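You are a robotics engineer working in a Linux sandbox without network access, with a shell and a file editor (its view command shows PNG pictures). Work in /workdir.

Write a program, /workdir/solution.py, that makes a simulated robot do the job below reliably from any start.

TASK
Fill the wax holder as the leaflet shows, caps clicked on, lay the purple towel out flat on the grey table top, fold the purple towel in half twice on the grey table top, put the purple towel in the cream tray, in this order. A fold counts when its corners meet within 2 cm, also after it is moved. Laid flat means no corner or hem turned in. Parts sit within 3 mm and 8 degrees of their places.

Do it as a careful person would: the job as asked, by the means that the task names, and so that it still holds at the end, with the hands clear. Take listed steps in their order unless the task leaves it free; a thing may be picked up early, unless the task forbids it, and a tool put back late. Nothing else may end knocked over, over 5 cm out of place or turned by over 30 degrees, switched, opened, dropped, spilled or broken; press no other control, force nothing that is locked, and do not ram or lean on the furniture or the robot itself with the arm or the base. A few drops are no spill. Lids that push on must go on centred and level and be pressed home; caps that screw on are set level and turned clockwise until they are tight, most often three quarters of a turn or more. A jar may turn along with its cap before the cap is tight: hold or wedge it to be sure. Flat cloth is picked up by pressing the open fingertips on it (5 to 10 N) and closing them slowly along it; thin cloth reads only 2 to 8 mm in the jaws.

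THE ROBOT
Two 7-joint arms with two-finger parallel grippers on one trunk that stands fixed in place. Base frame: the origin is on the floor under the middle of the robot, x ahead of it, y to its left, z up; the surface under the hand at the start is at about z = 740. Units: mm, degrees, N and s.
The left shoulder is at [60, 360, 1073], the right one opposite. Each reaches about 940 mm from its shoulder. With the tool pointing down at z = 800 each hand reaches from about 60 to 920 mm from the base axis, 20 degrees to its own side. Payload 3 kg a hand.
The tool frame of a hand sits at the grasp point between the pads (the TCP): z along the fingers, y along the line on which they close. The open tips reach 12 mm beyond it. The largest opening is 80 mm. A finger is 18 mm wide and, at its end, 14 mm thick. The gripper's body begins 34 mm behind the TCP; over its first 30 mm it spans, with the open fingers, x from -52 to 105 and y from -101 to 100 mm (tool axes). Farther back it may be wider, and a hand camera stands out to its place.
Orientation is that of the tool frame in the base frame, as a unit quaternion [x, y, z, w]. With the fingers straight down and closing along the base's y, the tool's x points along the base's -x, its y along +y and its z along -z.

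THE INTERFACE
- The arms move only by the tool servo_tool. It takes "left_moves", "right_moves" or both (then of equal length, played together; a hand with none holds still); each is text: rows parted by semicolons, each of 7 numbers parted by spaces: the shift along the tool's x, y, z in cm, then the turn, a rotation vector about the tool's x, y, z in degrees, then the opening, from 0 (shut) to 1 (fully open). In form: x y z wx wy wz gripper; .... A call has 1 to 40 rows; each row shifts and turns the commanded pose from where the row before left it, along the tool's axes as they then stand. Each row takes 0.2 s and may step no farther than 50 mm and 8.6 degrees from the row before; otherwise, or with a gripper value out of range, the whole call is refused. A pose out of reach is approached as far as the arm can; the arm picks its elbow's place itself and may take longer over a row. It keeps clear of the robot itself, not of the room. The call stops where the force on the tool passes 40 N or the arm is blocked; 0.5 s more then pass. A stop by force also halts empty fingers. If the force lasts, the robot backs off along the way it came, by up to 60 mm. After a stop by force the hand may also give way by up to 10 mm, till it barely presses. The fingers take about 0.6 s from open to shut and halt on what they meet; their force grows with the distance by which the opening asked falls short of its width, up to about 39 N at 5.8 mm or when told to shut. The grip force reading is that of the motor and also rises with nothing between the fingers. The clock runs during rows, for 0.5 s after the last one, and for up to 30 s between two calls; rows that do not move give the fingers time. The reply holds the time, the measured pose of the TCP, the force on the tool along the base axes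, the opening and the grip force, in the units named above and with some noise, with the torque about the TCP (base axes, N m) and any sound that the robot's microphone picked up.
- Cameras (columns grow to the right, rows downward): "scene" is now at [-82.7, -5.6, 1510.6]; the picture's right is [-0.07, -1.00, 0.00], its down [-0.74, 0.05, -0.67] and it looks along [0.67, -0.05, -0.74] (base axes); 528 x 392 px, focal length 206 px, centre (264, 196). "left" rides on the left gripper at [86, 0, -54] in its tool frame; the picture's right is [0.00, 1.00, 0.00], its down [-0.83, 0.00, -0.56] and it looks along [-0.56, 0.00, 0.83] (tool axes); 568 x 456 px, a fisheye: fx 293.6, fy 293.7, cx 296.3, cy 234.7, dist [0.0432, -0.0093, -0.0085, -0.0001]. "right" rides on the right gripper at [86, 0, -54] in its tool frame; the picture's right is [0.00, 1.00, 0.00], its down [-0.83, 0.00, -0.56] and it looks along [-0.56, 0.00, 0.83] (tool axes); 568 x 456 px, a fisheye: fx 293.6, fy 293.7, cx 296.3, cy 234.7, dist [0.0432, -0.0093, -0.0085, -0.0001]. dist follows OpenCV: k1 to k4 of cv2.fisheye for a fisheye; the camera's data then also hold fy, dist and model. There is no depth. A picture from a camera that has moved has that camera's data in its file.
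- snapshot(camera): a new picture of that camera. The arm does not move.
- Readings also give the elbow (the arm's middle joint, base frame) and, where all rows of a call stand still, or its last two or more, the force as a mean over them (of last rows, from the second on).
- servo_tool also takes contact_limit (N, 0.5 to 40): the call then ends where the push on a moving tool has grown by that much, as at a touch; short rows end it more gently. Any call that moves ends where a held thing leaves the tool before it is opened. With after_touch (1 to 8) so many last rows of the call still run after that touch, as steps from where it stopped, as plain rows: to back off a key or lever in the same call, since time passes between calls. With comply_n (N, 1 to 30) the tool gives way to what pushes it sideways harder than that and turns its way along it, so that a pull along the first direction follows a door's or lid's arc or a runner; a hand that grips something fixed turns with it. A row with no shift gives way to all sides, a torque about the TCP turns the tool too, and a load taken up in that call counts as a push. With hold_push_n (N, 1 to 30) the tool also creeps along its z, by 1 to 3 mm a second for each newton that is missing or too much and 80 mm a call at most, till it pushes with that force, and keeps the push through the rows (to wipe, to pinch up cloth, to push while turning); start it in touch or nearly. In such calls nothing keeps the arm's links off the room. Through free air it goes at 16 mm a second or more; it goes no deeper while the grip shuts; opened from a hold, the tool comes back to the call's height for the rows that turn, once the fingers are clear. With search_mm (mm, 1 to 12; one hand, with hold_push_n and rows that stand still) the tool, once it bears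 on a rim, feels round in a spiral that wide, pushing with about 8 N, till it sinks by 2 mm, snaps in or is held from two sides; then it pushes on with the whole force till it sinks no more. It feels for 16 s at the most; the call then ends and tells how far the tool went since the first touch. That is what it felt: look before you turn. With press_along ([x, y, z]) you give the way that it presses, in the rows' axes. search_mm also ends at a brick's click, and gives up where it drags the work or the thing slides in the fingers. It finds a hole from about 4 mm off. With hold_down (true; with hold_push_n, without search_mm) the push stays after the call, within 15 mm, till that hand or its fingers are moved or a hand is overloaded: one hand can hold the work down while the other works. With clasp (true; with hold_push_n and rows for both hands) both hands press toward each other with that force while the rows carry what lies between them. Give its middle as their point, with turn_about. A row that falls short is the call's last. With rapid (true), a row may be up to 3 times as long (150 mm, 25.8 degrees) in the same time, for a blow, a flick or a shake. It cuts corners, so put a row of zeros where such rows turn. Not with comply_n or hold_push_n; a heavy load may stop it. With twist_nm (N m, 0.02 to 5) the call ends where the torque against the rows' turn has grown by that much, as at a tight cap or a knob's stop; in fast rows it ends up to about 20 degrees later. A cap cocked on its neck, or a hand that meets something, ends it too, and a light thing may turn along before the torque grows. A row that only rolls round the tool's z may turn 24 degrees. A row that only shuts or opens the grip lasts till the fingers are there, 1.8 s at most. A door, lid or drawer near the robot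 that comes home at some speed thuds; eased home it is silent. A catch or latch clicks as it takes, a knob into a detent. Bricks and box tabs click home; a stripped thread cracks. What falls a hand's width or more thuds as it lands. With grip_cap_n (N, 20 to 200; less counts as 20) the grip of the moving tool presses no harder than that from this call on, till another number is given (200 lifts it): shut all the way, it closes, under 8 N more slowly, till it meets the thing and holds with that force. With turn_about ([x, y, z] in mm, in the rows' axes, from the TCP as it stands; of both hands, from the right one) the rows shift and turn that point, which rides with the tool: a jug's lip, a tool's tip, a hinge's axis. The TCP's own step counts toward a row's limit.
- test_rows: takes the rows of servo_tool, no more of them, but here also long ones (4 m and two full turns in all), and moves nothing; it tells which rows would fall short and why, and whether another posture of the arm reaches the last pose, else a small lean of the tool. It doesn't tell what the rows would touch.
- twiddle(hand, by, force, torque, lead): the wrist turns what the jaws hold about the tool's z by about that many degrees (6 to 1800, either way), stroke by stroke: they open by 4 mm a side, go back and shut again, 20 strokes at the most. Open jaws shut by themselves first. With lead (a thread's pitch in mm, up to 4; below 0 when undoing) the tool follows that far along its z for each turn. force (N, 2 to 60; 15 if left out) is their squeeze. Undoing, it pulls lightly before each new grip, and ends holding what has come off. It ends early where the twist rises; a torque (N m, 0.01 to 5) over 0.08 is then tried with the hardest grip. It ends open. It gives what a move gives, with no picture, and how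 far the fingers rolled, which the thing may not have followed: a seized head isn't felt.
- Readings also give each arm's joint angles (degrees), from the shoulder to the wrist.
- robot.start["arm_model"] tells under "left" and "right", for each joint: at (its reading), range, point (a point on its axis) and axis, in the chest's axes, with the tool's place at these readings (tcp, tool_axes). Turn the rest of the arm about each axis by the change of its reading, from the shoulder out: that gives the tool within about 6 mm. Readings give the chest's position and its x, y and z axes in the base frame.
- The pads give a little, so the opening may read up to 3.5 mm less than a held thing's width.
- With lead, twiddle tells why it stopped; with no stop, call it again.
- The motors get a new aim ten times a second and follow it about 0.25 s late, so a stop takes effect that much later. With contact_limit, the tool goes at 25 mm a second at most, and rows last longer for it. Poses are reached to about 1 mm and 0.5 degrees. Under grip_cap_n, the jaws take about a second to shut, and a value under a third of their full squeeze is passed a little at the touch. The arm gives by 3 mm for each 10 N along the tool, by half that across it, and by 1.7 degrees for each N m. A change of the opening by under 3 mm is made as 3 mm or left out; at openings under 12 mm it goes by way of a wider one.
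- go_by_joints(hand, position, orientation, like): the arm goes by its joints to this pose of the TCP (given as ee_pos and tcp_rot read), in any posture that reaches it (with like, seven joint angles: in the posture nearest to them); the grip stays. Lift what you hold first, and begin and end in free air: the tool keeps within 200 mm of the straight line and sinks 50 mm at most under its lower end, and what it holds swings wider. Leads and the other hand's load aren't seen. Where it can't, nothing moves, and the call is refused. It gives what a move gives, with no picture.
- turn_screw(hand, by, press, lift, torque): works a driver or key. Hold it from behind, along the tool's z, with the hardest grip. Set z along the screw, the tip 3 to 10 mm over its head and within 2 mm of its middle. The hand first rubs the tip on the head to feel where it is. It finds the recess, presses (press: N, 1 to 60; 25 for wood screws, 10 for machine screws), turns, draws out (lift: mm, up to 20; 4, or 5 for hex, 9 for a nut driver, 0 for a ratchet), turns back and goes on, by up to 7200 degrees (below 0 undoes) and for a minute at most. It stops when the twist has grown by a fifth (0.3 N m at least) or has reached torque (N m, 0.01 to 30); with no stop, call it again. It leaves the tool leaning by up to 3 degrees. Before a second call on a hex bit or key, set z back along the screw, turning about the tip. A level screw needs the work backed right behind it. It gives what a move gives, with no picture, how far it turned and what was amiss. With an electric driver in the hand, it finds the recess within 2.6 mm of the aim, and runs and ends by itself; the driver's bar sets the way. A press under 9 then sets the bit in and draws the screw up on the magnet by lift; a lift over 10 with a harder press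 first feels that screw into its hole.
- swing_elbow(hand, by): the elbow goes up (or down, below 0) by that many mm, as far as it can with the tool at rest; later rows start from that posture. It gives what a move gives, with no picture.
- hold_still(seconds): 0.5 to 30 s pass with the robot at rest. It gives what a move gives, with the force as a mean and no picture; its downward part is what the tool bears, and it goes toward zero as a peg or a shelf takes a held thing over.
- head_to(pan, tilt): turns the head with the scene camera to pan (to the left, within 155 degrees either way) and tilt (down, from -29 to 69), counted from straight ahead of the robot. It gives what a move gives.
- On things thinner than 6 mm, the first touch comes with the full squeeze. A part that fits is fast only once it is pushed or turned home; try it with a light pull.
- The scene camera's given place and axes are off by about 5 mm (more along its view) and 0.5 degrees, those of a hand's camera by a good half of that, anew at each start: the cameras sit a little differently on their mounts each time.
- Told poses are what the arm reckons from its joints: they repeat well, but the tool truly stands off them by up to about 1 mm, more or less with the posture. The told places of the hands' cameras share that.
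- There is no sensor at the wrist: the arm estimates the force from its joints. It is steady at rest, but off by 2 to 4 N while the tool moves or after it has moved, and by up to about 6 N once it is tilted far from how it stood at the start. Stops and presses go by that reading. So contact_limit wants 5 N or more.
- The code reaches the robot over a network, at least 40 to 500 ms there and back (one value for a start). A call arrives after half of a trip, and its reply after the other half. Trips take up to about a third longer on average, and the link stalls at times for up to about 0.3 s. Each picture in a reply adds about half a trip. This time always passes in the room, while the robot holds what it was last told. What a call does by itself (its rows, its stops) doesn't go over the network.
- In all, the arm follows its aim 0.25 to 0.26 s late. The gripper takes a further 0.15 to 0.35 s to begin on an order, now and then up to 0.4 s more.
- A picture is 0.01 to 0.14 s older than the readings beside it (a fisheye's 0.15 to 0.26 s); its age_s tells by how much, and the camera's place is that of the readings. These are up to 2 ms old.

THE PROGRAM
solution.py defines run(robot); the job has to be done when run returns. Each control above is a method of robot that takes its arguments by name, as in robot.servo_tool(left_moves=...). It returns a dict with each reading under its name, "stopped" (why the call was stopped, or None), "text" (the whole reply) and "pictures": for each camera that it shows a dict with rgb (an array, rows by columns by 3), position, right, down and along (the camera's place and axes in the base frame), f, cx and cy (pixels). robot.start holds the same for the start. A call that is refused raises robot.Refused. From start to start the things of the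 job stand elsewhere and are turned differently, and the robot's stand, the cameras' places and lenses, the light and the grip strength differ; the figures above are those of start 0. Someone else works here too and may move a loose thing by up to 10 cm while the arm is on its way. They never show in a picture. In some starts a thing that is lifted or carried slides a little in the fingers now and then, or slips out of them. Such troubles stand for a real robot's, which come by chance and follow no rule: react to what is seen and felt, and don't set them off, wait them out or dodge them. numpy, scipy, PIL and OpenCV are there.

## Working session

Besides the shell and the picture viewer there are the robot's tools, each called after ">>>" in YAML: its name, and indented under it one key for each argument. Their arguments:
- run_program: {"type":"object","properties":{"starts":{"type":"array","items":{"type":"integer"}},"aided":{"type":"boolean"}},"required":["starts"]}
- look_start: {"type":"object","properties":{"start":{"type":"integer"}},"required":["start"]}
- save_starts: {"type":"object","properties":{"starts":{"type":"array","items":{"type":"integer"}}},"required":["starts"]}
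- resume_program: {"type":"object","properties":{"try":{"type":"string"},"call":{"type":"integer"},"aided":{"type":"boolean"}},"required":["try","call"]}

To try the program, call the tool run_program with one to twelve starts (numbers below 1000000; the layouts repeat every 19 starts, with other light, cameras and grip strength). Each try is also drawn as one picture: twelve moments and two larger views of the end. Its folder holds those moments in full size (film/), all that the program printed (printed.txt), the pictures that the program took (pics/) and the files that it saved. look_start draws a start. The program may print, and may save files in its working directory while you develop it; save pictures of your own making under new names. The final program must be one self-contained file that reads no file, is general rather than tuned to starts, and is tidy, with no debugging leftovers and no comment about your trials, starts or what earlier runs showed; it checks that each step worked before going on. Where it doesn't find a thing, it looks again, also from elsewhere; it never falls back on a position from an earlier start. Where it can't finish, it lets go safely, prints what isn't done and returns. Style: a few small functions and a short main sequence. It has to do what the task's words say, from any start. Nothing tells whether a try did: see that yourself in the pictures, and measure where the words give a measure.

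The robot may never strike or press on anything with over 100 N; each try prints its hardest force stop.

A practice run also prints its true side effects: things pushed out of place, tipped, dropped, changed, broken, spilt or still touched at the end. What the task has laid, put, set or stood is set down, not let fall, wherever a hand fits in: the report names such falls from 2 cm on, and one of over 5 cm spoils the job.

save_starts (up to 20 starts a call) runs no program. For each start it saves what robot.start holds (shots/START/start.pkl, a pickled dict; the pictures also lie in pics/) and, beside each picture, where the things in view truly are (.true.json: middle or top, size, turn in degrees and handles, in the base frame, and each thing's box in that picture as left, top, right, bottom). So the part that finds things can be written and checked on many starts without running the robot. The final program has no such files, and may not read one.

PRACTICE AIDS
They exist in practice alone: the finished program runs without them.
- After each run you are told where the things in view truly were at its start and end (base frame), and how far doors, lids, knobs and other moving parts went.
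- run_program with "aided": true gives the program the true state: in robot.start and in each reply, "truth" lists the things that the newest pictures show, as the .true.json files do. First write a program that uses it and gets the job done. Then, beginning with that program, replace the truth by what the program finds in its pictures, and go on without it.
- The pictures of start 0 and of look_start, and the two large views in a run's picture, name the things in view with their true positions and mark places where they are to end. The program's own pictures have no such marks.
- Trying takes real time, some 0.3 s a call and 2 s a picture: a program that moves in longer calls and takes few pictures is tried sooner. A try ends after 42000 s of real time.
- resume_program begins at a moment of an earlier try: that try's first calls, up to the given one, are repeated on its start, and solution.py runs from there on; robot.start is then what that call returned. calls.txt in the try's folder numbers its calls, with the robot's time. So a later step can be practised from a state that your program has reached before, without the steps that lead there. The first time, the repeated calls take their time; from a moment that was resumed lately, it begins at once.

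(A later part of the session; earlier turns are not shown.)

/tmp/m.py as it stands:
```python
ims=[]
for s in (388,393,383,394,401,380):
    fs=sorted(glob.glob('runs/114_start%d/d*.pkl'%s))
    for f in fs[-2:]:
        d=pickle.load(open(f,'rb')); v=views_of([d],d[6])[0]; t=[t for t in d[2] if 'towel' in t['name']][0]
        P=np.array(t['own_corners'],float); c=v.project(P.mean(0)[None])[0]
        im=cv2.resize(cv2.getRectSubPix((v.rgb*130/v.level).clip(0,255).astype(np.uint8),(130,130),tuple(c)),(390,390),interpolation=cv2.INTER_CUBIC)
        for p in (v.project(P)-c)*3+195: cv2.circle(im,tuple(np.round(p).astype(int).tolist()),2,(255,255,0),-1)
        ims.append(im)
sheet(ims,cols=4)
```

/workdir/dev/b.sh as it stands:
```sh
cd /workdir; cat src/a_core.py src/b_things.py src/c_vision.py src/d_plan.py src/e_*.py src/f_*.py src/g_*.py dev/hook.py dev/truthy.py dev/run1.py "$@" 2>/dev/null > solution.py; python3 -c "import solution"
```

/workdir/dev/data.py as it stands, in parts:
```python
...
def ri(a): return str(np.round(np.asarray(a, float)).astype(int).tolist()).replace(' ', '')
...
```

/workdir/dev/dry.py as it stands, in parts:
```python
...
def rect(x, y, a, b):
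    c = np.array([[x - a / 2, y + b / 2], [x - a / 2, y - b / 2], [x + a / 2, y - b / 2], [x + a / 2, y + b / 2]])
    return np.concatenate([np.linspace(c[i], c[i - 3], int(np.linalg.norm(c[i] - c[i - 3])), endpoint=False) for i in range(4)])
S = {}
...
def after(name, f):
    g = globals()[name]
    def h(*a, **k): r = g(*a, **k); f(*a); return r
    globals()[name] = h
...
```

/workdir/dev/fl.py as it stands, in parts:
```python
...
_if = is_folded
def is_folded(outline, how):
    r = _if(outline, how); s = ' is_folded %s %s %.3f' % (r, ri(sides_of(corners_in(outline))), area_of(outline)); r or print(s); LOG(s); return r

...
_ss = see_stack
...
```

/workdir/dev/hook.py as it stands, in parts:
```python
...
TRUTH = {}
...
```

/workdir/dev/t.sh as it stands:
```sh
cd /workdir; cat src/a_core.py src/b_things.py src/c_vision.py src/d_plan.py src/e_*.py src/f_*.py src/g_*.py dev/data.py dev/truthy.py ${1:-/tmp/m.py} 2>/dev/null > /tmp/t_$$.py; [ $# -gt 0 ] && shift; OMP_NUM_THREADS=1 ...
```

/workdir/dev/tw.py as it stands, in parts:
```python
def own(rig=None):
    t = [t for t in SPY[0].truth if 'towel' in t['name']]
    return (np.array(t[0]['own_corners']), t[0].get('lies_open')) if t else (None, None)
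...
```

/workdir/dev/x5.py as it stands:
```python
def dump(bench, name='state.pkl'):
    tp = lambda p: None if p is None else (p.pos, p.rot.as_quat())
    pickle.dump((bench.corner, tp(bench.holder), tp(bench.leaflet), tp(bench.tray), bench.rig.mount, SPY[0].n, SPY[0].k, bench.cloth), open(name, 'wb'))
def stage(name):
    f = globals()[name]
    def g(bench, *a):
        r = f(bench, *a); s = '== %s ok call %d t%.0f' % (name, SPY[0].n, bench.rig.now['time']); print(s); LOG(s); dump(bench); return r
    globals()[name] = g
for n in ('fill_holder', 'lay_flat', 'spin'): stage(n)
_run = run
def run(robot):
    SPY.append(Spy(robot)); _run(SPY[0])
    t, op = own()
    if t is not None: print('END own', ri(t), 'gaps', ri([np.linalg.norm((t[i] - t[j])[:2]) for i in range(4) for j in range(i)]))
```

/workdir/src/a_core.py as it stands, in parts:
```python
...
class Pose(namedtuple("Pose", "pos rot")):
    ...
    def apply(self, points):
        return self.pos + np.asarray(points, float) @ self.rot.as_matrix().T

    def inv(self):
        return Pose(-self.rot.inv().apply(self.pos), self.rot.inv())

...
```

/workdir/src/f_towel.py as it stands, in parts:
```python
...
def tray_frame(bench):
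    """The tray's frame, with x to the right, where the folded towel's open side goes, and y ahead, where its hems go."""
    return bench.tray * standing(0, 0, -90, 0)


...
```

```bash
cd /workdir && cat src/f_wfold.py src/g_main.py
```

```text
# ---------------------------------------------------------------- folding

# How to fold: the layers taken, the grip (from the hem, from the sides, opening), the arc, and the size it leaves.
# The hands stop short by what their jaws have gathered, which shows in how much of the whole length is drawn taut.
# The first fold ends a little aside, since in the second the inner layer has the shorter way round.
# The second is gripped well in from the first crease, whose open end could catch on a fingertip.
Fold = namedtuple("Fold", "layers inside insets opening rise end_height whole aside size")
FIRST_FOLD = Fold(1, 15, (30, 30), 50, 105, 778, (428, 430), -13, (298, 207))
SECOND_FOLD = Fold(2, 44, (26, 46), 56, 55, 790, (301, 307), -4, (207, 149))
LAYER, PRESSED_LAYER = 5.0, 3.5
SQUEEZED = (137, 193)  # from a wall to the fingertips that push the folded towel against it


def hem_poses(corners, ahead, offset, insets, z):
    """The poses of both hands at the left and right corner of a hem."""
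    turn = about("z", heading(ahead))
    return {hand: Pose(at(corner, z) + turn.apply([offset[0], offset[1] - side * inset, 0]), turn * facing(-90 * side, 3))
            for (hand, side), corner, inset in zip(SIDE.items(), corners, insets)}


def corners_below(bench, layers):
    """The towel's corners, each as the hand on its side sees it."""
    left, right = (corners_in(towel_outline([bench.rig.look(hand)], bench.towel, layers * LAYER)) for hand in SIDE)
    return np.array([left[0], right[1], right[2], left[3]])


def astride(pin, inward, opening, layers):
    """The way that has the inner fingertip at a place on the folded towel and the outer one on the table beside it."""
    lean = Rotation.from_rotvec(np.arcsin(layers * PRESSED_LAYER / (max(opening, 34) + 14)) * np.cross(inward, UP))
    tip = at(pin.pos, pin.pos[2] + layers * PRESSED_LAYER)
    return Way(tip + lean.apply(12 * UP - max(opening, 16) / 2 * inward), lean * pin.rot, opening)


def scoop(rig, pins, inward, opening, layers):
    """Pin the towel with one finger and gather its edge with the other; tell whether all hands hold all layers."""
    def stances(openings, lift=0):
        return {hand: [astride(pin.raised(lift), inward, one, layers) for one in openings] for hand, pin in pins.items()}

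    if not rig.move(stances([opening], 25)):
        raise Surprise("the towel's edge can't be reached")
    rig.move(stances([opening]), step=5, contact_limit=10)
    rig.stay(pins, rows=4, hold_push_n=9)
    pins = {hand: pins[hand].raised(rig.pos(hand)[2] - way.pos[2]) for hand, (way,) in stances([opening]).items()}
    rig.move(stances([*range(opening - 4, 19, -4), 0]), hold_push_n=9)
    rig.stay(pins, 0)
    return min(map(rig.width, pins)) > 2 + 1.8 * layers


def grip_hem(bench, near, ahead, how, opening):
    """Pinch a single hem or scoop up a double one at its near corners; tell whether both hands hold it."""
    tools = hem_poses(near, ahead, (how.inside, 0), how.insets, PINCH_LEVEL if how.layers == 1 else TABLE)
    if how.layers == 1:
        return pinch(bench, tools, opening)
    if scoop(bench.rig, tools, at(ahead, 0), opening, how.layers):
        return True
    release(bench, SIDE, opening)


def take_hem(bench, outline, how):
    """Take the near hem at both ends, with a close look before each try; return the towel's corners."""
    for opening in how.opening + 4 * np.arange(4):
        corners = corners_in(outline)
        above = hem_poses(corners[:2], ahead_of(corners), (15, 0), how.insets, 880)
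        bench.rig.move({hand: [Way(*tool, opening)] for hand, tool in above.items()})
        near = corners_below(bench, how.layers)[:2]
        if np.allclose(near, corners[:2], atol=15) and grip_hem(bench, near, ahead_of(corners), how, opening):
            return corners
        outline = overlook(bench, how.layers * LAYER)
    raise Surprise("the towel's hem can't be taken")


def swing_over(bench, starts, far_corners, how, arc):
    """Carry the hem along a part of an arc to the far corners, given in shares of its length and its height."""
    ahead = unit(far_corners[0] - far_corners[1])[::-1] * [1, -1]
    short = 0.85 * (how.whole - (far_corners - [starts[hand].pos[:2] for hand in SIDE]) @ ahead)
    ends = hem_poses(far_corners - np.outer(short, ahead), ahead, (0, how.aside), how.insets, how.end_height)
    ways = {hand: [] for hand in SIDE}
    for hand, (share, height) in product(SIDE, arc):
        start, end = starts[hand], ends[hand]
        pos = start.pos + share * (end.pos - start.pos) + height * how.rise * UP
        turn = Rotation.from_rotvec(share * (end.rot * start.rot.inv()).as_rotvec())
        ways[hand].append(Way(*leaning(hand, pos, turn * start.rot)))
    if not carry(bench, ways, step=20):
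        raise Surprise("the hem can't be carried over")


def lay_hem(rig, onward):
    """Set the hem down and slowly open the jaws, the trailing finger at rest on the towel, for it to fall flat."""
    rig.move({hand: [Way(rig.pos(hand) - 16 * UP)] for hand in SIDE}, step=6)
    stops = [(min(by, 30), 0) for by in range(0, 37, 2)] + [(30, 90)]
    rig.move({hand: [Way(rig.pos(hand) + at(by * onward, lift), opening=rig.width(hand) + 9 + 2 * by) for by, lift in stops]
              for hand in SIDE}, step=15)


def is_folded(outline, how, slack=14):
    """Whether an outline has the size that a true fold leaves, and is about as full."""
    sides = np.sort(sides_of(corners_in(outline)))
    return area_of(outline) * how.layers > 0.5 - slack / 350 and np.allclose(sides, sorted(how.size * 2), atol=slack)


def fold(bench, outline, how):
    """Fold the near hem onto the far one; return the new outline."""
    rig, corners = bench.rig, take_hem(bench, outline, how)
    ahead, (far, y) = ahead_of(corners), corners[2:].mean(0)
    back = max(30, far - min(745, far_limit(bench, y) + 35)) * ahead
    starts = hem_poses([rig.pos(hand)[:2] - back for hand in SIDE], ahead, (0, 0), (0, 0), 776)
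    carry(bench, {hand: [Way(*leaning(hand, *start))] for hand, start in starts.items()})
    starts = {hand: Pose(rig.pos(hand), start.rot) for hand, start in starts.items()}
    expected = corners - back
    swing_over(bench, starts, expected[:1:-1], how, [(0.15, 0.55), (0.35, 1), (0.62, 0.85)])
    seen = corners_below(bench, how.layers)
    if not np.allclose(seen[2:], expected[2:], atol=35):
        raise Surprise("the towel's far hem has moved")
    swing_over(bench, starts, seen[:1:-1], how, [(0.88, 0.12), (1, 0)])
    lay_hem(rig, ahead)
    bench.towel = seen[2:].mean(0) - ahead * how.size[1] / 2
    outline = overlook(bench, 2 * how.layers * LAYER)
    overshoot = max((corners_in(outline)[2:] - seen[2:]) @ ahead)
    if not is_folded(outline, how) or overshoot > 13 * how.layers:
        raise Surprise("the fold's corners don't meet")
    return outline


def spin(bench, outline):
    """Press on the folded towel with the open right hand and turn it, its open edge to the left; return its outline.

    A last pull toward the crease draws out the ripples.
    """
    corners, (x, y) = corners_in(outline), bench.place
    start = Pose(at(corners.mean(0), PINCH_LEVEL + 7), facing(heading(ahead_of(corners))))
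    right, left = lane_of(bench)
    roomy = np.array([x + 170, max(y, right + 187)])
    bench.towel = np.array([max(roomy[0], min(590, far_limit(bench, y) - 135)), min(roomy[1] - 35, left - 215)])
    bench.use("right")
    slide(bench, {"right": start}, {"right": [Way(roomy, start.rot), Way(roomy, facing(108)), Way(bench.towel, facing(95))]})
    bench.park("right")
    outline = overlook(bench, 2 * LAYER)
    if not np.allclose(sides_of(corners_in(outline)), FIRST_FOLD.size[::-1] * 2, atol=25):
        raise Surprise("the folded towel did not turn")
    return outline


def see_stack(bench):
    """Look down on the twice folded towel; return its outline."""
    view = bench.look_from(leaning("right", at(bench.towel, 960), facing(90, -20)))
    outline = towel_outline([view], bench.towel, 4 * LAYER)
    bench.towel = outline.mean(0)
    return outline


def square_up(bench, outline, axis, wall):
    """Push the towel by its fold against a wall of the tray, which evens up the layers; return its outline."""
    rig, frame, toward, points = bench.rig, tray_frame(bench), np.eye(2)[axis], from_tray(bench, outline)
    start = np.where(toward, points.min(0) - 14, points.mean(0) + 8)
    rot = leaning("right", frame.apply(at(start, 20)), frame.rot * facing(180 - 90 * axis), 30).rot
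    tips = (frame.rot.inv() * rot).apply(corners_of(fingers(0)[:1]))
    low, inside = 3 + TRAY_FLOOR * (wall > 0) - tips[:, 2].min(), 4 - wall - tips[:, axis].min()
    start[axis] = max(start[axis], inside) if wall > 0 else start[axis]
    end = np.where(toward, wall - SQUEEZED[axis], start)

    def ways(*stops):
        return {"right": [Way(frame.apply(at(*stop)), rot, 80 - 20 * axis) for stop in stops]}

    if rig.move(ways((start, 110), (start, 50))):
        rig.move(ways((start, low)), step=5, contact_limit=6)
        if rig.pos("right")[2] < TABLE + low + 12:
            rig.move(ways((end, low)), step=5, contact_limit=10)
            rig.move(ways((end - 25 * toward, low + 1)), step=8)
    rig.move({"right": [Way(at(rig.pos("right"), 850))]}, step=15)
    return see_stack(bench)


def turn_to_tray(bench, outline):
    """Slide the twice folded towel beside the tray, its open side toward it; return its outline."""
    corners, frame = corners_in(outline), tray_frame(bench)
    start = Pose(at(corners.mean(0), PINCH_LEVEL + 14), facing(heading(ahead_of(corners)) + 90))
    beside = frame.apply([-TRAY_HALF[0] - 140, 0, 0])
    clear = np.array([beside[0], max(beside[1], start.pos[1])])
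    slide(bench, {"right": start}, {"right": [Way(clear, start.rot), Way(beside, frame.rot * facing(90))]})
    bench.towel = beside[:2]
    return see_stack(bench)


def draw_flat(bench):
    """Open the right hand with its outer finger at rest, so that the inner one draws the gathered edge flat."""
    rig = bench.rig
    rig.stay(["right"], rows=4, hold_push_n=5)
    ways = [Way(rig.tool("right").apply([0, by, 0]), opening=min(80, 20 + 2 * by)) for by in range(2, 37, 2)]
    rig.move({"right": ways}, hold_push_n=5)
    rig.move({"right": [Way(rig.pos("right") + 90 * UP)]}, step=15)


def gather(bench, outline):
    """Take the folded towel by its hems with the right hand; tell whether all layers are held."""
    rig, corners = bench.rig, corners_in(outline)
    turn = about("z", heading(ahead_of(corners)))
    rig.move({"right": [Way(at(corners[2], 895) + turn.apply([-36, 48, 0]), turn * facing(90), 80)]})
    corner = corners_in(towel_outline([rig.look("right")], bench.towel, 3 * LAYER))[2]
    if not np.allclose(corner, corners[2], atol=15):
        return False
    if scoop(rig, {"right": Pose(at(corner, TABLE) + turn.apply([-76, 48, 0]), turn * facing(90))}, -turn.apply(AHEAD), 80, 4):
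        return True
    rig.move({"right": [Way(rig.pos("right") + 8 * UP, turn * facing(90))]})
    draw_flat(bench)


def lay_in_tray(bench):
    """Lift the gathered towel and trail it into the tray."""
    frame, start = tray_frame(bench), bench.rig.pos("right")
    lift = [Way(at(start - inward * AHEAD, z)) for inward, z in ((5, 805), (60, 905), (120, 990))]
    lay = [Way(*leaning("right", at(frame.apply([40, 105 - inward, 0]), z), frame.rot * facing(180)))
           for inward, z in ((170, 990), (170, 905), (110, 850), (50, 805), (0, 776))]
    if not (carry(bench, {"right": lift + lay}, turn=6) or carry(bench, {"right": lay[-1:]})):
        raise Surprise("the towel can't be carried to the tray")
    draw_flat(bench)
    bench.towel = bench.tray.pos[:2]


def stroke(bench, outline):
    """Stroke the top layer toward the open side, since it lies too high for the tray's wall to even it up."""
    rig, frame = bench.rig, tray_frame(bench)
    spot = frame.apply(at(from_tray(bench, outline).max(0) - [59, 50], 30))
    start = leaning("right", spot, frame.rot * facing(180), 30)
    if rig.move({"right": [Way(*start.raised(80), 20), Way(*start.raised(25))]}):
        rig.move({"right": [Way(*start)]}, step=5, contact_limit=5)
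        rig.stay(["right"], rows=4, hold_push_n=2)
        rig.move({"right": [Way(rig.pos("right") + frame.rot.apply([11, -2, 0]))]}, step=3, hold_push_n=2)
        rig.move({"right": [Way(rig.pos("right") + 80 * UP)]}, step=10)


def still_folded(bench, slack):
    outline = see_stack(bench)
    if not is_folded(outline, SECOND_FOLD, slack):
        raise Surprise("the towel has come unfolded")
    return outline


def even_up(bench, outline, walls):
    """Bring the folded towel's corners together against walls of the tray; return its outline."""
    for axis, wall in walls:
        outline = square_up(bench, outline, axis, wall)
    for _ in walls:
        stroke(bench, outline)
    return still_folded(bench, 30)


def put_in_tray(bench, outline):
    find_tray(bench)
    outline = even_up(bench, turn_to_tray(bench, outline), [(0, -TRAY_HALF[0])])
    for _ in range(3):
        if gather(bench, outline):
            lay_in_tray(bench)
        outline = still_folded(bench, 16)
        if within_rim(bench, outline).min() > -5:
            return even_up(bench, outline, [(axis, TRAY_HALF[axis] - 3) for axis in (1, 0)])
    raise Surprise("the towel is not in the tray")


def put_towel_away(bench):
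    bench.towel = bench.cloth[:, :2].mean(0)
    bench.cloth = bench.cloth[:0]
    bench.place = towel_place(bench)
    for _ in range(5):
        with looking_again():
            outline = fold(bench, lay_flat(bench), FIRST_FOLD)
            outline = fold(bench, spin(bench, outline), SECOND_FOLD)
            return put_in_tray(bench, outline)
        lay_down(bench)
    raise Failed("the towel is not folded and in the tray")


# ---------------------------------------------------------------- the job

def leave(bench):
    """Put down what is still held and take both hands clear."""
    with looking_again():
        if bench.hold:
            bench.use(bench.hold.hand)
            for spot in free_spots(bench, bench.hold.part, bench.hand)[:1]:
                set_on_table(bench, Pose(at(spot, TABLE), bench.tool().rot))
        lay_down(bench)
        for hand in SIDE:
            bench.park(hand)


def run(robot):
    bench = Bench(Rig(robot))
    to_do = ["fill the wax holder", "lay out and fold the towel and put it in the tray"]
    try:
        survey(bench, calibrate=True)
        calibrate_right(bench)
        find_tray(bench)
        fill_holder(bench)
        del to_do[0]
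        put_towel_away(bench)
        print("done")
    except (Failed, Surprise) as trouble:
        print("%s; not done: %s" % (trouble, "; ".join(to_do)))
    leave(bench)
```

```bash
cd /workdir && cat > dev/x26.py <<'EOF'
def show(bench):
    _ss(bench); t = own()[0]
    if t is None: return
    p = tray_frame(bench).inv().apply(t); p = p[np.argsort(p[:, 2])]
    print(ri(p), 'gap %.0f' % max(np.linalg.norm((a - b)[:2]) for a in p for b in p), 'tray', ri(tray_frame(bench).inv().apply(TRUTH['cream tray'][0]['centre'])[:2]))
EOF
sed -i 's/^def is_folded(outline, how):/def is_folded(outline, how, *a):/; s/r = _if(outline, how);/r = _if(outline, how, *a);/' dev/fl.py
cat dev/dry.py; cat dev/hook.py dev/run1.py; sh dev/t.sh dev/dry.py
```

```text
class Fake:
    class Refused(Exception): pass
    def __init__(s):
        s.p = {h: Pose(np.array([480, 520. * d, 1060]), DOWN) for h, d in SIDE.items()}; s.w = {h: 80 for h in SIDE}; s.n = 0; s.start = s.r()
    def r(s):
        d = {'text': '', 'stopped': None}; s.n += 1
        for h in SIDE: d.update({h + '_ee_pos': s.p[h].pos.tolist(), h + '_tcp_rot': s.p[h].rot.as_quat().tolist(), h + '_grip_width': s.w[h], h + '_joint angles': [0] * 7, h + '_contact_force': [0] * 3})
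        return d
    def servo_tool(s, **k):
        ns = set()
        for h in SIDE:
            if h + '_moves' in k:
                rows = k[h + '_moves'].split(';'); ns.add(len(rows)); assert len(rows) <= 40
                for row in rows:
                    v = np.array(row.split(), float); assert np.linalg.norm(v[:3]) <= 5 and np.linalg.norm(v[3:6]) <= 8.6, row
                    s.p[h] = s.p[h] * nudge(np.r_[v[:3] * 10, v[3:6]]); s.w[h] = max(v[6] * 80, 10)
        assert len(ns) == 1
        return s.r()
    def __getattr__(s, n): return lambda **k: s.r()
def rect(x, y, a, b):
    c = np.array([[x - a / 2, y + b / 2], [x - a / 2, y - b / 2], [x + a / 2, y - b / 2], [x + a / 2, y + b / 2]])
    return np.concatenate([np.linspace(c[i], c[i - 3], int(np.linalg.norm(c[i] - c[i - 3])), endpoint=False) for i in range(4)])
S = {}
Rig.look = lambda s, h: None
def towel_outline(v, m, h): return S['o']
def bulk_at(v, t): return 0
def find_tray(b): b.use('right')
def after(name, f):
    g = globals()[name]
    def h(*a, **k): r = g(*a, **k); f(*a); return r
    globals()[name] = h
after('hang', lambda b, h: S.update(o=rect(b.place[0] + 205, b.place[1], 412, 296)))
def sw(b, starts, far, how, arc): S['o'] = rect(far[:, 0].mean() - how.size[1] / 2, far[:, 1].mean(), how.size[1], how.size[0])
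after('swing_over', sw)
after('slide', lambda b, *a: S.update(o=rect(*b.towel, 298, 207)))
after('lay_in_tray', lambda b: S.update(o=rect(*b.towel, 149, 207)))
for folder in sys.argv[1:] or ['runs/079_start229', 'runs/074_start211']:
    b = state_of(folder); b.rig = Rig(Fake()); S['o'] = rect(b.corner[0] + 200, 0, 280, 200); b.cloth = np.array([[b.corner[0] + 200, 0, 750]])
    put_towel_away(b); leave(b); print('dry ok', b.rig.robot.n)


# ================================================================ dev hooks
import os, time, pickle
VERB = False
def run_no(): return int(os.getcwd().split('/')[-1].split('_')[0])
def start_no(): return int(os.getcwd().split('start')[-1].split('_')[0])
def r1(v): return str(np.round(np.asarray(v, float), 1).tolist()).replace(' ', '')
TRUTH = {}
class Spy:
    def __init__(s, robot): s.r = robot; s.start = robot.start; s.Refused = robot.Refused; s.n = 0; s.k = 0; s.note(robot.start); s.log = open('log.txt', 'w')
    def note(s, r):
        seen = {}; s.truth = r.get('truth') or []
        for t in r.get('truth', []) or []: seen.setdefault(t['name'], []).append(t)
        TRUTH.update(seen); s.seen = seen
    def __getattr__(s, name):
        f = getattr(s.r, name)
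        def call(**kw):
            r = f(**kw); s.n += 1
            if name == 'snapshot': s.note(r)
            known = ('time', 'left_', 'right_', 'chest', 'head pan', 'left joints', 'right joints', 'stops so far')
            e = [l for l in r['text'].split('\n') if not l.startswith(known)]
            line = '%d %s %s' % (s.n, name, {k: v for k, v in kw.items() if not k.endswith('moves')})
            for h in ('left', 'right'):
                if h + '_moves' in kw and h + '_ee_pos' in r:
                    line += ' | %s n%d %s F%s w%s/%s j%s' % (h[0], kw[h + '_moves'].count(';') + 1, r1(r[h + '_ee_pos']), r1(r[h + '_contact_force']), r[h + '_grip_width'], r[h + '_gripper_force'], str(np.round(r[h + '_joint angles']).astype(int).tolist()).replace(' ', ''))
            line += ' t%s %s' % (r.get('time'), e if name != 'snapshot' else '')
            s.log.write(line + '\n'); s.log.flush()
            if VERB: print(line)
            return r
        return call
def say(rig, *a):
    print(*a); rig.robot.log.write('   # ' + ' '.join(map(str, a)) + '\n')
def trace(name, show=lambda a, r: '', loud=False):
    f = globals()[name]
    def g(*a, **k):
        t0 = time.time()
        try: r = f(*a, **k)
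        except Exception as e: LOG('%s RAISED %r' % (name, e)); raise
        LOG('%s %.1fs %s' % (name, time.time() - t0, show(a, r)))
        if loud: print(' ', name, show(a, r))
        return r
    globals()[name] = g
SPY = []
def LOG(s): SPY[0].log.write('   # ' + s + '\n'); SPY[0].log.flush()
def ps(p): return 'None' if p is None else '%s y%.0f t%.0f' % (r1(p.pos), heading(p.rot.apply([1, 0, 0])), p.tilt())
_fit = fit
def fit(views, kind, pose, *a, **k):
    r = _fit(views, kind, pose, *a, **k)
    if (len(views) == 1 and k.get('frame') is None) or k.get('calibrate'): LOG('fit %s -> %s d%s sc %.2f n%d' % (kind.name, ps(r.pose), r1(r.pose.pos - pose.pos), r.score, r.seen))
    return r
trace('search', lambda a, r: '%s %s sc %.2f' % (a[1].name, ps(r.pose), r.score))
trace('choose_grip', lambda a, r: '%s c%.0f %s side %d' % (a[1].kind.name, r.cost, ps(r.tool), r.unfit))
trace('pick_up'); trace('put_down'); trace('lower_in'); trace('on_its_seat', lambda a, r: r); trace('best_hand', lambda a, r: r); trace('press_cap_home'); trace('press', lambda a, r: r)
_ns = note_sliding
def note_sliding(bench, view):
    h = bench.hold; _ns(bench, view)
    if bench.hold is not h: d = bench.hold.pose.pos - h.pose.pos; print('SLID', h.part.kind.name, r1(d), r1((bench.hold.pose.rot * h.pose.rot.inv()).as_rotvec(degrees=True))); LOG('SLID')
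_look = Rig.look
def look(self, hand):
    v = _look(self, hand); SPY[0].k = getattr(SPY[0], 'k', 0) + 1
    pickle.dump((hand, v.lens, SPY[0].truth, v.tool.pos, v.tool.rot.as_quat(), self.width(hand), self.mount[hand].copy()), open('d%03d.pkl' % SPY[0].k, 'wb')); LOG('look d%03d' % SPY[0].k)
    return v
Rig.look = look

trace('slide_of', lambda a, r: r1(r))
trace('calibrated', lambda a, r: r1(a[0][0].mount))
looking again: the towel has come unfolded
looking again: the towel has come unfolded
looking again: the towel has come unfolded
looking again: the towel has come unfolded
looking again: the towel has come unfoldedTraceback (most recent call last):
  File "/tmp/t_15820.py", line 2101, in <module>
    put_towel_away(b); leave(b); print('dry ok', b.rig.robot.n)
    ~~~~~~~~~~~~~~^^^
  File "/tmp/t_15820.py", line 1984, in put_towel_away
    raise Failed("the towel is not folded and in the tray")
Failed: the towel is not folded and in the tray
```

```bash
cd /workdir && cat src/f_sight.py src/f_towel.py
```

```text
# ---------------------------------------------------------------- seeing the towel

TOWEL_LENGTH, TOWEL_WIDTH = 409.0, 296.0
Tip = namedtuple("Tip", "doubt index point outward")


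def towel_outline(views, middle, height):
    """The towel's outline at a height above the table, counter-clockwise, a point for each millimetre."""
    grid = middle + 1.5 * np.stack(np.mgrid[-260:260, -260:260], -1)
    cloth = np.full(grid.shape[:2], 2.0)
    for view in views:
        pixels, seen = view.level_plane(grid, height)
        cloth = np.where(seen, np.minimum(cloth, sample(view.likeness("purple"), pixels)), cloth)
    points = largest_patch(ndimage.binary_closing((cloth > 0.5) & (cloth < 2), iterations=2), grid)
    if len(points) < 100:
        raise Surprise("the towel is not in view")
    points = ndimage.gaussian_filter1d(points, 1.2, axis=0, mode="wrap")
    points = points[::int(np.sign(cv2.contourArea(points.astype(np.float32), oriented=True)))]
    run = np.r_[0, np.cumsum(np.linalg.norm(np.diff(points, axis=0), axis=1))]
    return np.stack([np.interp(np.arange(run[-1] + 1), run, column) for column in points.T], 1)


def tip_at(outline, index):
    """Judge a point of an outline as a corner of the towel: two straight hems that meet about square."""
    hems = [np.take(outline, index + way * np.arange(6, 40), 0, mode="wrap") - outline[index] for way in (1, -1)]
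    doubt, runs = 0, []
    for hem in hems:
        run = unit(hem[17:].mean(0) - hem[:17].mean(0))
        aside = hem @ [run[1], -run[0]]
        doubt, runs = doubt + 4 * aside.std() + 2 * abs(aside.mean()), runs + [run]
    angle = (heading(runs[1]) - heading(runs[0])) % 360
    return Tip(doubt + max(0.6 * (angle - 90), 0.2 * (85 - angle), 0), index, outline[index], -unit(runs[0] + runs[1]))


def tips_of(outline):
    """The places where an outline may show a corner of the towel."""
    tips = [tip_at(outline, index) for index in range(len(outline))]
    doubts = np.array([tip.doubt for tip in tips])
    return [tips[i] for i in np.flatnonzero(doubts == ndimage.minimum_filter1d(doubts, 51, mode="wrap")) if doubts[i] < 50]


def bulk_at(views, tip):
    """How much the cloth at a tip stands up from the table, as a fold does and a corner doesn't."""
    inward = [about("z", turn).apply(at(-tip.outward, 0))[:2] for turn in (-20, 0, 20)]
    spots = np.concatenate([tip.point + depth * np.array(inward) for depth in range(8, 33, 6)])
    high, low = ([view.project(np.insert(spots, 2, TABLE + height, axis=1)) for view in views] for height in (35, 5))
    filled = np.min([sample(view.likeness("purple"), pixels) for view, pixels in zip(views, high)], axis=0)
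    shades = [np.log(sample(view.soft, pixels).sum(1) + 1) for view, pixels in zip(views, low)]
    return filled.mean() + 1.5 * (shades[0] - shades[-1]).std()


def corners_in(outline):
    """Where the edges of about a rectangle meet: near left, near right, far right, far left.

    The edges are read a little way from the corners, which may be bent up.
    """
    turn, corners = about("z", wrap(cv2.minAreaRect(outline.astype(np.float32))[2], 90)).as_matrix()[:2, :2], []
    for signs in ([-1, 1], [-1, -1], [1, -1], [1, 1]):
        points = outline @ turn * signs
        tip = points[points.sum(1).argmax()]
        on_edge = (tip - points < 20) & (abs(tip - points - 38) < 14)[:, ::-1]
        corner = [np.median([tip[axis], *points[on_edge[:, axis], axis]]) for axis in (0, 1)]
        corners.append(turn @ np.multiply(corner, signs))
    return np.array(corners)


def sides_of(corners):
    """The lengths of the near, right, far and left sides."""
    return np.linalg.norm(np.roll(corners, -1, 0) - corners, axis=1)


def ahead_of(corners):
    return unit(corners[2:].sum(0) - corners[:2].sum(0))


def doubt_at(outline, point):
    return tip_at(outline, np.linalg.norm(outline - point, axis=1).argmin()).doubt


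def area_of(outline):
    """The share of the whole towel that an outline takes in."""
    return cv2.contourArea(outline.astype(np.float32)) / TOWEL_LENGTH / TOWEL_WIDTH


def lies_flat(outline):
    """Whether an outline is that of the whole towel, long side ahead, with no corner or hem turned in."""
    corners = corners_in(outline)
    return (area_of(outline) > 0.975 and max(doubt_at(outline, corner) for corner in corners) < 25
            and np.allclose(sides_of(corners), [TOWEL_WIDTH - 2, TOWEL_LENGTH + 3] * 2, atol=17))


# ---------------------------------------------------------------- handling the towel

AHEAD, ACROSS = np.eye(3)[:2]
PINCH_LEVEL = TABLE + 15
TRAY_HALF, TRAY_FLOOR = (117.5, 137.5), 4
# The course that lays the hanging towel toward the robot: how far ahead of the near hem's place, and how high.
COURSE = [(440, 1180), (440, 1155), (300, 1050), (185, 950), (97, 850), (60, 795), (40, 768)]
Corner = namedtuple("Corner", "hand tip hem")


def leaning(hand, pos, rot, most=55):
    """A pose of the tool, leant ahead or back as little as lets the arm reach it with ease."""
    poses = [(abs(angle), Pose(pos, about("y", angle) * rot)) for angle in sorted(range(-most, most + 1, 5), key=abs)]
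    return min(poses, key=lambda pose: 1.5 * pose[0] + strain(hand, pose[1]))[1]


def lane_of(bench):
    """The right and left bounds of the free stretch of table between the tray and the holder."""
    return bench.tray.apply(TRAY.skin)[:, 1].max(), bench.holder.apply(HOLDER.skin)[:, 1].min()


def tray_frame(bench):
    """The tray's frame, with x to the right, where the folded towel's open side goes, and y ahead, where its hems go."""
    return bench.tray * standing(0, 0, -90, 0)


def from_tray(bench, points):
    return tray_frame(bench).inv().apply(np.insert(points, 2, TABLE, axis=1))[:, :2]


def within_rim(bench, points):
    """How far points lie inside the tray's rim."""
    return (TRAY_HALF - abs(from_tray(bench, points))).min(1)


def leaflet_foot(bench, y):
    """How far ahead the towel can lie at a place in the lane."""
    ends = bench.leaflet.apply(LEAFLET.solids[0].corners[[2, 1]])
    return np.interp([y - TOWEL_WIDTH / 2, y + TOWEL_WIDTH / 2], ends[:, 1], ends[:, 0]).min()


def far_limit(bench, y):
    """How far ahead the upright hands can work at a place in the lane."""
    return min(745, leaflet_foot(bench, y) - 105)


def towel_place(bench):
    """Where the middle of the flat towel's near hem is to lie, for the hands to work on it most easily."""
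    right, left = lane_of(bench)
    spaces, options = [bench.space(hand=hand) for hand in SIDE], []
    for y in np.arange(right + 155, max(left - 150, right + 160), 8):
        x, far = min(max(bench.corner[0] + 20, 300), leaflet_foot(bench, y) - TOWEL_LENGTH - 3), far_limit(bench, y)
        costs = [space.cost(Pose(np.array([ahead, y + side * 125, z]), facing(-90 * side)), 50)
                 for space, side in zip(spaces, SIDE.values())
                 for ahead, z in ((x + 15, 760), (x + 60, 795), (x + 100, 850), (far - 90, 850), (far - 35, 772))]
        options.append((np.minimum(costs, 200).sum() + abs(y) / 5 + max(0, right + 195 - y), x, y))
    return np.array(min(options)[1:])


def carry(bench, ways, **limits):
    """Move hands that hold the towel."""
    arrived = bench.rig.move(ways, **{"step": 18, **limits})
    if not all(bench.rig.holds(hand) for hand in ways):
        raise Surprise("the towel slipped out")
    return arrived


def look_down(bench):
    """The views of both hands from above the towel."""
    rig, above = bench.rig, at(np.clip(bench.towel, [400, -330], [720, 250]), 1000)

    def hover():
        return rig.move({hand: [Way(at(rig.pos(hand), max(rig.pos(hand)[2], 950))),
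                                Way(*leaning(hand, above + 110 * side * ACROSS, facing(-90 * side, -10)), 80)]
                         for hand, side in SIDE.items()})

    arrived = hover()
    for hand in sorted(SIDE, key=lambda hand: rig.pos(hand)[0]):
        if not arrived or rig.wound(hand, 70):
            bench.park(hand)
            arrived = hover()
    return [rig.look(hand) for hand in SIDE]


def overlook(bench, height=4):
    """Find the towel's outline at a height above the table."""
    for _ in range(3):
        middle, bench.views = bench.towel, look_down(bench)
        outline = towel_outline(bench.views, middle, height)
        bench.towel = (outline.min(0) + outline.max(0)) / 2
        if np.linalg.norm(bench.towel - middle) < 70:
            break
    return outline


def find_towel(bench):
    """The towel's outline, looked for where it was last seen and then along the table."""
    for spot in [bench.towel, *([bench.place[0] + 200, y] for y in (bench.place[1], -330, 250))]:
        bench.towel = np.array(spot)
        with looking_again():
            return overlook(bench)
    raise Failed("the towel can't be found")


def release(bench, hands, opening, onward=np.zeros(3)):
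    """Open the jaws, the trailing finger at rest, and leave upward, brushing the hem onward."""
    rig = bench.rig
    stops = np.add([(0, 0), (0, 0), (0, 0), (0, 12), (40, 20), (40, 85)], [opening / 2, 0])
    rig.move({hand: [Way(*leaning(hand, rig.pos(hand) + by * onward + lift * UP, rig.rot(hand), 20 * (lift > 0)), opening)
                     for by, lift in stops] for hand in hands}, step=20)


def slide(bench, starts, ways):
    """Press on the cloth with the open fingertips and slide it over the table."""
    rig, hands = bench.rig, list(starts)
    if rig.move({hand: [Way(*start.raised(130), 80), Way(*start.raised(20))] for hand, start in starts.items()}):
        rig.move({hand: [Way(*start)] for hand, start in starts.items()}, step=5, contact_limit=6)
        rig.stay(hands, rows=4, hold_push_n=4)
        rig.move({hand: [Way(at(way.pos, rig.pos(hand)[2]), way.rot) for way in ways[hand]] for hand in hands},
                 step=12, turn=6, hold_push_n=4)
        release(bench, hands, 80)


def pinch(bench, tools, opening, outward=None):
    """Press the open fingertips on the cloth and shut them along it; tell whether all hands hold it.

    Where a finger comes to stand on a heap, the hand leans till the outward one is down on the table.
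    """
    rig, hands = bench.rig, list(tools)
    if not rig.move({hand: [Way(*tool.raised(70), opening), Way(*tool.raised(30))] for hand, tool in tools.items()}):
        return False
    rig.move({hand: [Way(*tool)] for hand, tool in tools.items()}, step=5, contact_limit=10)
    rig.stay(hands, rows=4, hold_push_n=7)
    for hand, tool in tools.items():
        heap = min(18, rig.pos(hand)[2] - tool.pos[2])
        if outward is not None and heap > 3:
            lean = np.degrees((heap + 2) / opening) * np.sign(tool.rot.apply(ACROSS)[:2] @ outward)
            rig.move({hand: [Way(rig.pos(hand) - 0.3 * heap * UP, tool.rot * about("x", lean))]}, turn=4)
            rig.stay([hand], rows=4, hold_push_n=7)
    rig.stay(hands, 0, hold_push_n=7)
    rig.move({hand: [Way(at(tool.pos, rig.pos(hand)[2] + 22))] for hand, tool in tools.items()}, step=10)
    rig.stay(hands, 0)
    if all(map(rig.holds, hands)):
        return True
    release(bench, hands, opening)


def corner_pinch(tip, turn, tilt):
    """The pose of the tool at a corner, turned from its bisector toward one of the hems."""
    inward = heading(tip.outward) + 180
    return Pose(at(tip.point, PINCH_LEVEL) + about("z", inward + turn / 4).apply([29, 0, 0]), facing(inward + turn, tilt))


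def corner_pinches(bench, hand, tip, hem):
    """Turns and tilts with which a hand can take a corner, the best first; hem is 1 or -1 for the hem to close across."""
    space, options = bench.space(hand=hand), []
    for turn, tilt in product((-60, -45, -30, 30, 45, 60), range(-30, 41, 10)):
        cost = space.cost(corner_pinch(tip, turn, tilt).raised(4), 60)
        options.append((cost + abs(tilt) + 2 * min(abs(turn + 45 * hem), 50), turn, tilt))
    return ranked(options)


def choose_corners(bench, outline, tried):
    """The likeliest two corners of a short hem, the far one first; failing that, one corner to draw the towel out by.

    What was tried before on a towel that lay much the same way counts for less.
    The better the towel is spread, the more is lost by any other hold than a short hem.
    """
    options, corners, stake = [], {hand: [] for hand in SIDE}, 1 + 12 * max(0, area_of(outline) - 0.84)
    for tip in tips_of(outline):
        doubt = tip.doubt + 16 * bulk_at(bench.views, tip) + 30 * (tip.point[0] < bench.corner[0])
        for hand, hem in product(SIDE, (1, -1)):
            for cost, _, _ in corner_pinches(bench, hand, tip, hem)[:1]:
                corners[hand].append((doubt + cost / 12, Corner(hand, tip, hem)))
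                options.append((doubt + cost / 12 + 65 * stake, [Corner(hand, tip, hem)]))
    for (one, left), (other, right) in product(*corners.values()):
        length, span = left.hem * (right.tip.index - left.tip.index) % len(outline), left.tip.point - right.tip.point
        if left.hem != right.hem and np.linalg.norm(span) > 170 and span[1] > -0.2 * abs(span[0]):
            misfit = max((length - 295) / 5 * stake, (275 - length) / 8, 0)
            options.append((one + other + misfit + 4 * right.hem, [left, right][::1 if span[0] > 0 else -1]))

    def mark(chosen):
        return np.r_[np.mean([corner.tip.point for corner in chosen], axis=0), 100 * len(chosen), 1000 * area_of(outline)]

    options = [(cost + 30 * sum(np.allclose(mark(chosen), old, atol=40) for old in tried), chosen) for cost, chosen in options]
    if not options:
        raise Surprise("the towel can't be reached")
    tried.append(mark(ranked(options)[0][1]))
    return ranked(options)[0][1]


def approach(rig, hand, tool):
    return [Way(at(rig.pos(hand), 915)), Way(at(tool.pos, 915), tool.rot, 52), Way(at(tool.pos, 840)), Way(*tool)]


def clear_pinch(bench, hand, tip, hem, among):
    """The first of the best pinches at a corner that the arm reaches, with room to spare beside the other arm."""
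    rig = bench.rig
    spare = 25 * rig.holds(OTHER[hand]) * SIDE[OTHER[hand]] * ACROSS
    for _, *grip in corner_pinches(bench, hand, tip, hem)[:among]:
        tool = corner_pinch(tip, *grip)
        if rig.can(hand, approach(rig, hand, Pose(tool.pos + spare, tool.rot))):
            return grip


def take_corner(bench, hand, tip, hem):
    """Pinch a corner, with a fresh close look before each try."""
    rig = bench.rig
    for opening in (52, 58, 46):
        grip = clear_pinch(bench, hand, tip, hem, 15)
        if grip is None or not rig.move({hand: approach(rig, hand, corner_pinch(tip, *grip))[:-1]}):
            break
        tips = tips_of(towel_outline([rig.look(hand)], tip.point, 6))
        again = min(tips, key=lambda one: one.doubt + np.linalg.norm(one.point - tip.point) / 2, default=None)
        if again is None or np.linalg.norm(again.point - tip.point) > 55:
            break
        tip, swing = again, wrap(heading(again.outward) - heading(tip.outward))
        tool = corner_pinch(tip, grip[0] - swing + np.clip(swing, -15, 15), grip[1])
        if gap(fingers(opening), tool.inv().apply(bench.space(hand=hand).obstacles)) < 3:
            break
        if pinch(bench, {hand: tool}, opening, tip.outward):
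            return
    raise Surprise("the towel's corner can't be taken")


def make_room(bench, corner):
    """Swing and lean the hand that holds one corner aside, as far as the other hand needs for the next."""
    hand, pivot = OTHER[corner.hand], at(corner.tip.point, 805)
    needed = corner_pinch(corner.tip, *corner_pinches(bench, *corner)[0][1:])
    hem, space = 0.95 * (at(bench.rig.pos(hand), 805) - pivot), bench.space(hand=hand)
    for swing in (0, 15, 30, 50, 75):
        swung, options = about("z", np.clip(wrap(90 * SIDE[hand] - heading(hem)), -swing, swing)).apply(hem), []
        for twist, lean in product((-25, 0, 25), (0, 12, 24)):
            aside = leaning(hand, pivot + swung, about("x", -lean * SIDE[hand]) * facing(heading(-swung) + twist), 20)
            room = min(gap(BODY, needed.raised(by).inv().apply(aside.apply(HAND.skin))) for by in (0, 80, 160))
            options.append((space.cost(aside, 20) + abs(lean - min(swing, 24)) / 2 + 3 * max(0, 45 - room), aside))
        for cost, aside in ranked(options)[:1]:
            if cost < 60 + swing and carry(bench, {hand: [Way(*aside)]}) and clear_pinch(bench, *corner, 3):
                return


def take_corners(bench, corners):
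    bench.park(OTHER[corners[0].hand])
    take_corner(bench, *corners[0])
    for corner in corners[1:]:
        make_room(bench, corner)
        take_corner(bench, *corner)


def take_off_tray(bench, outline):
    """Pinch a towel that has come to lie on the tray, well away from the rim."""
    contour = outline.astype(np.float32)
    spots = bench.towel + np.mgrid[-150:151:15, -150:151:15].reshape(2, -1).T
    inside = np.array([cv2.pointPolygonTest(contour, tuple(spot), True) for spot in spots])
    spot = spots[np.argmax(np.minimum(inside, abs(within_rim(bench, spots)) - 45))]
    bench.use("right")
    tool = Pose(at(spot, PINCH_LEVEL + 4), facing(90))
    if bench.rig.move({"right": approach(bench.rig, "right", tool)[:-1]}):
        pinch(bench, {"right": tool}, 60)


def draw_nearer(bench, outline):
    """Slide a spread towel whose best corners lie too far ahead toward the robot; tell whether that was needed."""
    corners = corners_in(outline)
    near_flaw, _, far_flaw, _ = abs(sides_of(corners) - TOWEL_WIDTH) + [
        doubt_at(outline, corners[i]) + doubt_at(outline, corners[i - 3]) for i in range(4)]
    y = corners[2:, 1].mean()
    by = corners[2:, 0].max() - far_limit(bench, y) - 35
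    if by < 15 or far_flaw > min(45, near_flaw - 15) or area_of(outline) < 0.6:
        return False
    starts = {hand: Pose(np.array([far_limit(bench, y) - 5, y + 85 * side, PINCH_LEVEL]), facing(-90 * side))
              for hand, side in SIDE.items()}
    slide(bench, starts, {hand: [Way(start.pos - by * AHEAD)] for hand, start in starts.items()})
    return True


def abreast(hands, x, y, z, span):
    """Ways that hold the towel's corners side by side, with the jaws across the hem, as far ahead as they reach."""
    ways = {hand: Way(*leaning(hand, np.array([x, y + SIDE[hand] * span / 2, z]), facing(-90 * SIDE[hand])))
            for hand in hands}
    if x > 700 and max(strain(hand, way) for hand, way in ways.items()) > 28:
        return abreast(hands, x - 10, y, z, span)
    return ways


def in_step(stops):
    """Each hand's ways, from a list of stops for the hands together."""
    return {hand: [stop[hand] for stop in stops] for hand in stops[0]}


def hang(bench, hands):
    """Lift the held corners till the towel hangs, and stretch the hem between them; return the hands' span."""
    rig, y, span = bench.rig, bench.place[1], 190 * (len(hands) - 1)
    x = np.clip(bench.place[0] + 200, 500, 620)
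    lifted, ends = {hand: Way(at(rig.pos(hand), 900), rig.rot(hand)) for hand in hands}, abreast(hands, x, y, 1180, span)
    half = {hand: path(hand, lifted[hand], [ends[hand]], np.inf, np.inf, 2)[0] for hand in hands}
    middle = np.mean([way.pos for way in half.values()], axis=0)
    half = {hand: Way(middle + max(span / 2, np.linalg.norm(way.pos - middle)) * unit(way.pos - middle), way.rot)
            for hand, way in half.items()}
    close = np.linalg.norm(lifted[hands[0]].pos - lifted[hands[-1]].pos) < span - 20
    if carry(bench, in_step([lifted, half]), **{"contact_limit": 15} if close else {}) and carry(bench, in_step([ends])) and span:
        carry(bench, in_step([abreast(hands, x, y, 1180, 290)]), step=2, contact_limit=5)
    return span and np.linalg.norm(rig.pos("left") - rig.pos("right")) - 6


def lay_down(bench):
    """Lay what the hands hold of the towel at its place, drawing it toward the robot.

    Held by one hand or by a thick bunch, it may fall any way, so it is kept farther from the table's edge.
    """
    for _ in SIDE:
        hands = [hand for hand in SIDE if bench.rig.holds(hand)]
        if not hands:
            return
        (x, y), thickness = bench.place, max(map(bench.rig.width, hands))
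        if len(hands) == 1 or thickness > 7.5:
            x = max(x, bench.corner[0] + 80)
        with looking_again():
            if len(hands) == 1:
                bench.park(OTHER[hands[0]])
            span = hang(bench, hands)
            stops = [abreast(hands, min(x + ahead, 945 if span else 860), y, z, span) for ahead, z in COURSE]
            if not (carry(bench, in_step(stops), step=15) or carry(bench, in_step(stops[-3:]))):
                carry(bench, {hand: [Way(at(bench.rig.pos(hand), 790))] for hand in hands})
            release(bench, hands, np.clip(5 * thickness, 26, 80), -AHEAD)
            bench.towel = np.array([x + TOWEL_LENGTH / 2, y])


def lay_flat(bench):
    """Lay the towel out, again if need be, till it is flat; return its outline."""
    tried = []
    for _ in range(40):
        with looking_again():
            outline = find_towel(bench)
            if lies_flat(outline):
                return outline
            if within_rim(bench, outline).max() > 12:
                take_off_tray(bench, outline)
            else:
                outline = overlook(bench) if draw_nearer(bench, outline) else outline
                take_corners(bench, choose_corners(bench, outline, tried))
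        lay_down(bench)
    raise Failed("the towel does not lie flat")
```

```bash
cd /workdir && python3 - <<'EOF'
s=open('dev/dry.py').read()
s=s.replace("after('lay_in_tray'", "after('turn_to_tray', lambda b, o: S.update(o=rect(*b.towel, 149, 207)))\nafter('lay_in_tray'")
open('dev/dry.py','w').write(s)
EOF
sh dev/t.sh dev/dry.py && sh dev/b.sh dev/tw.py dev/fl.py dev/x5.py dev/x26.py && cp -r src bak/src_116
```

```text
dry ok 123
dry ok 124
```

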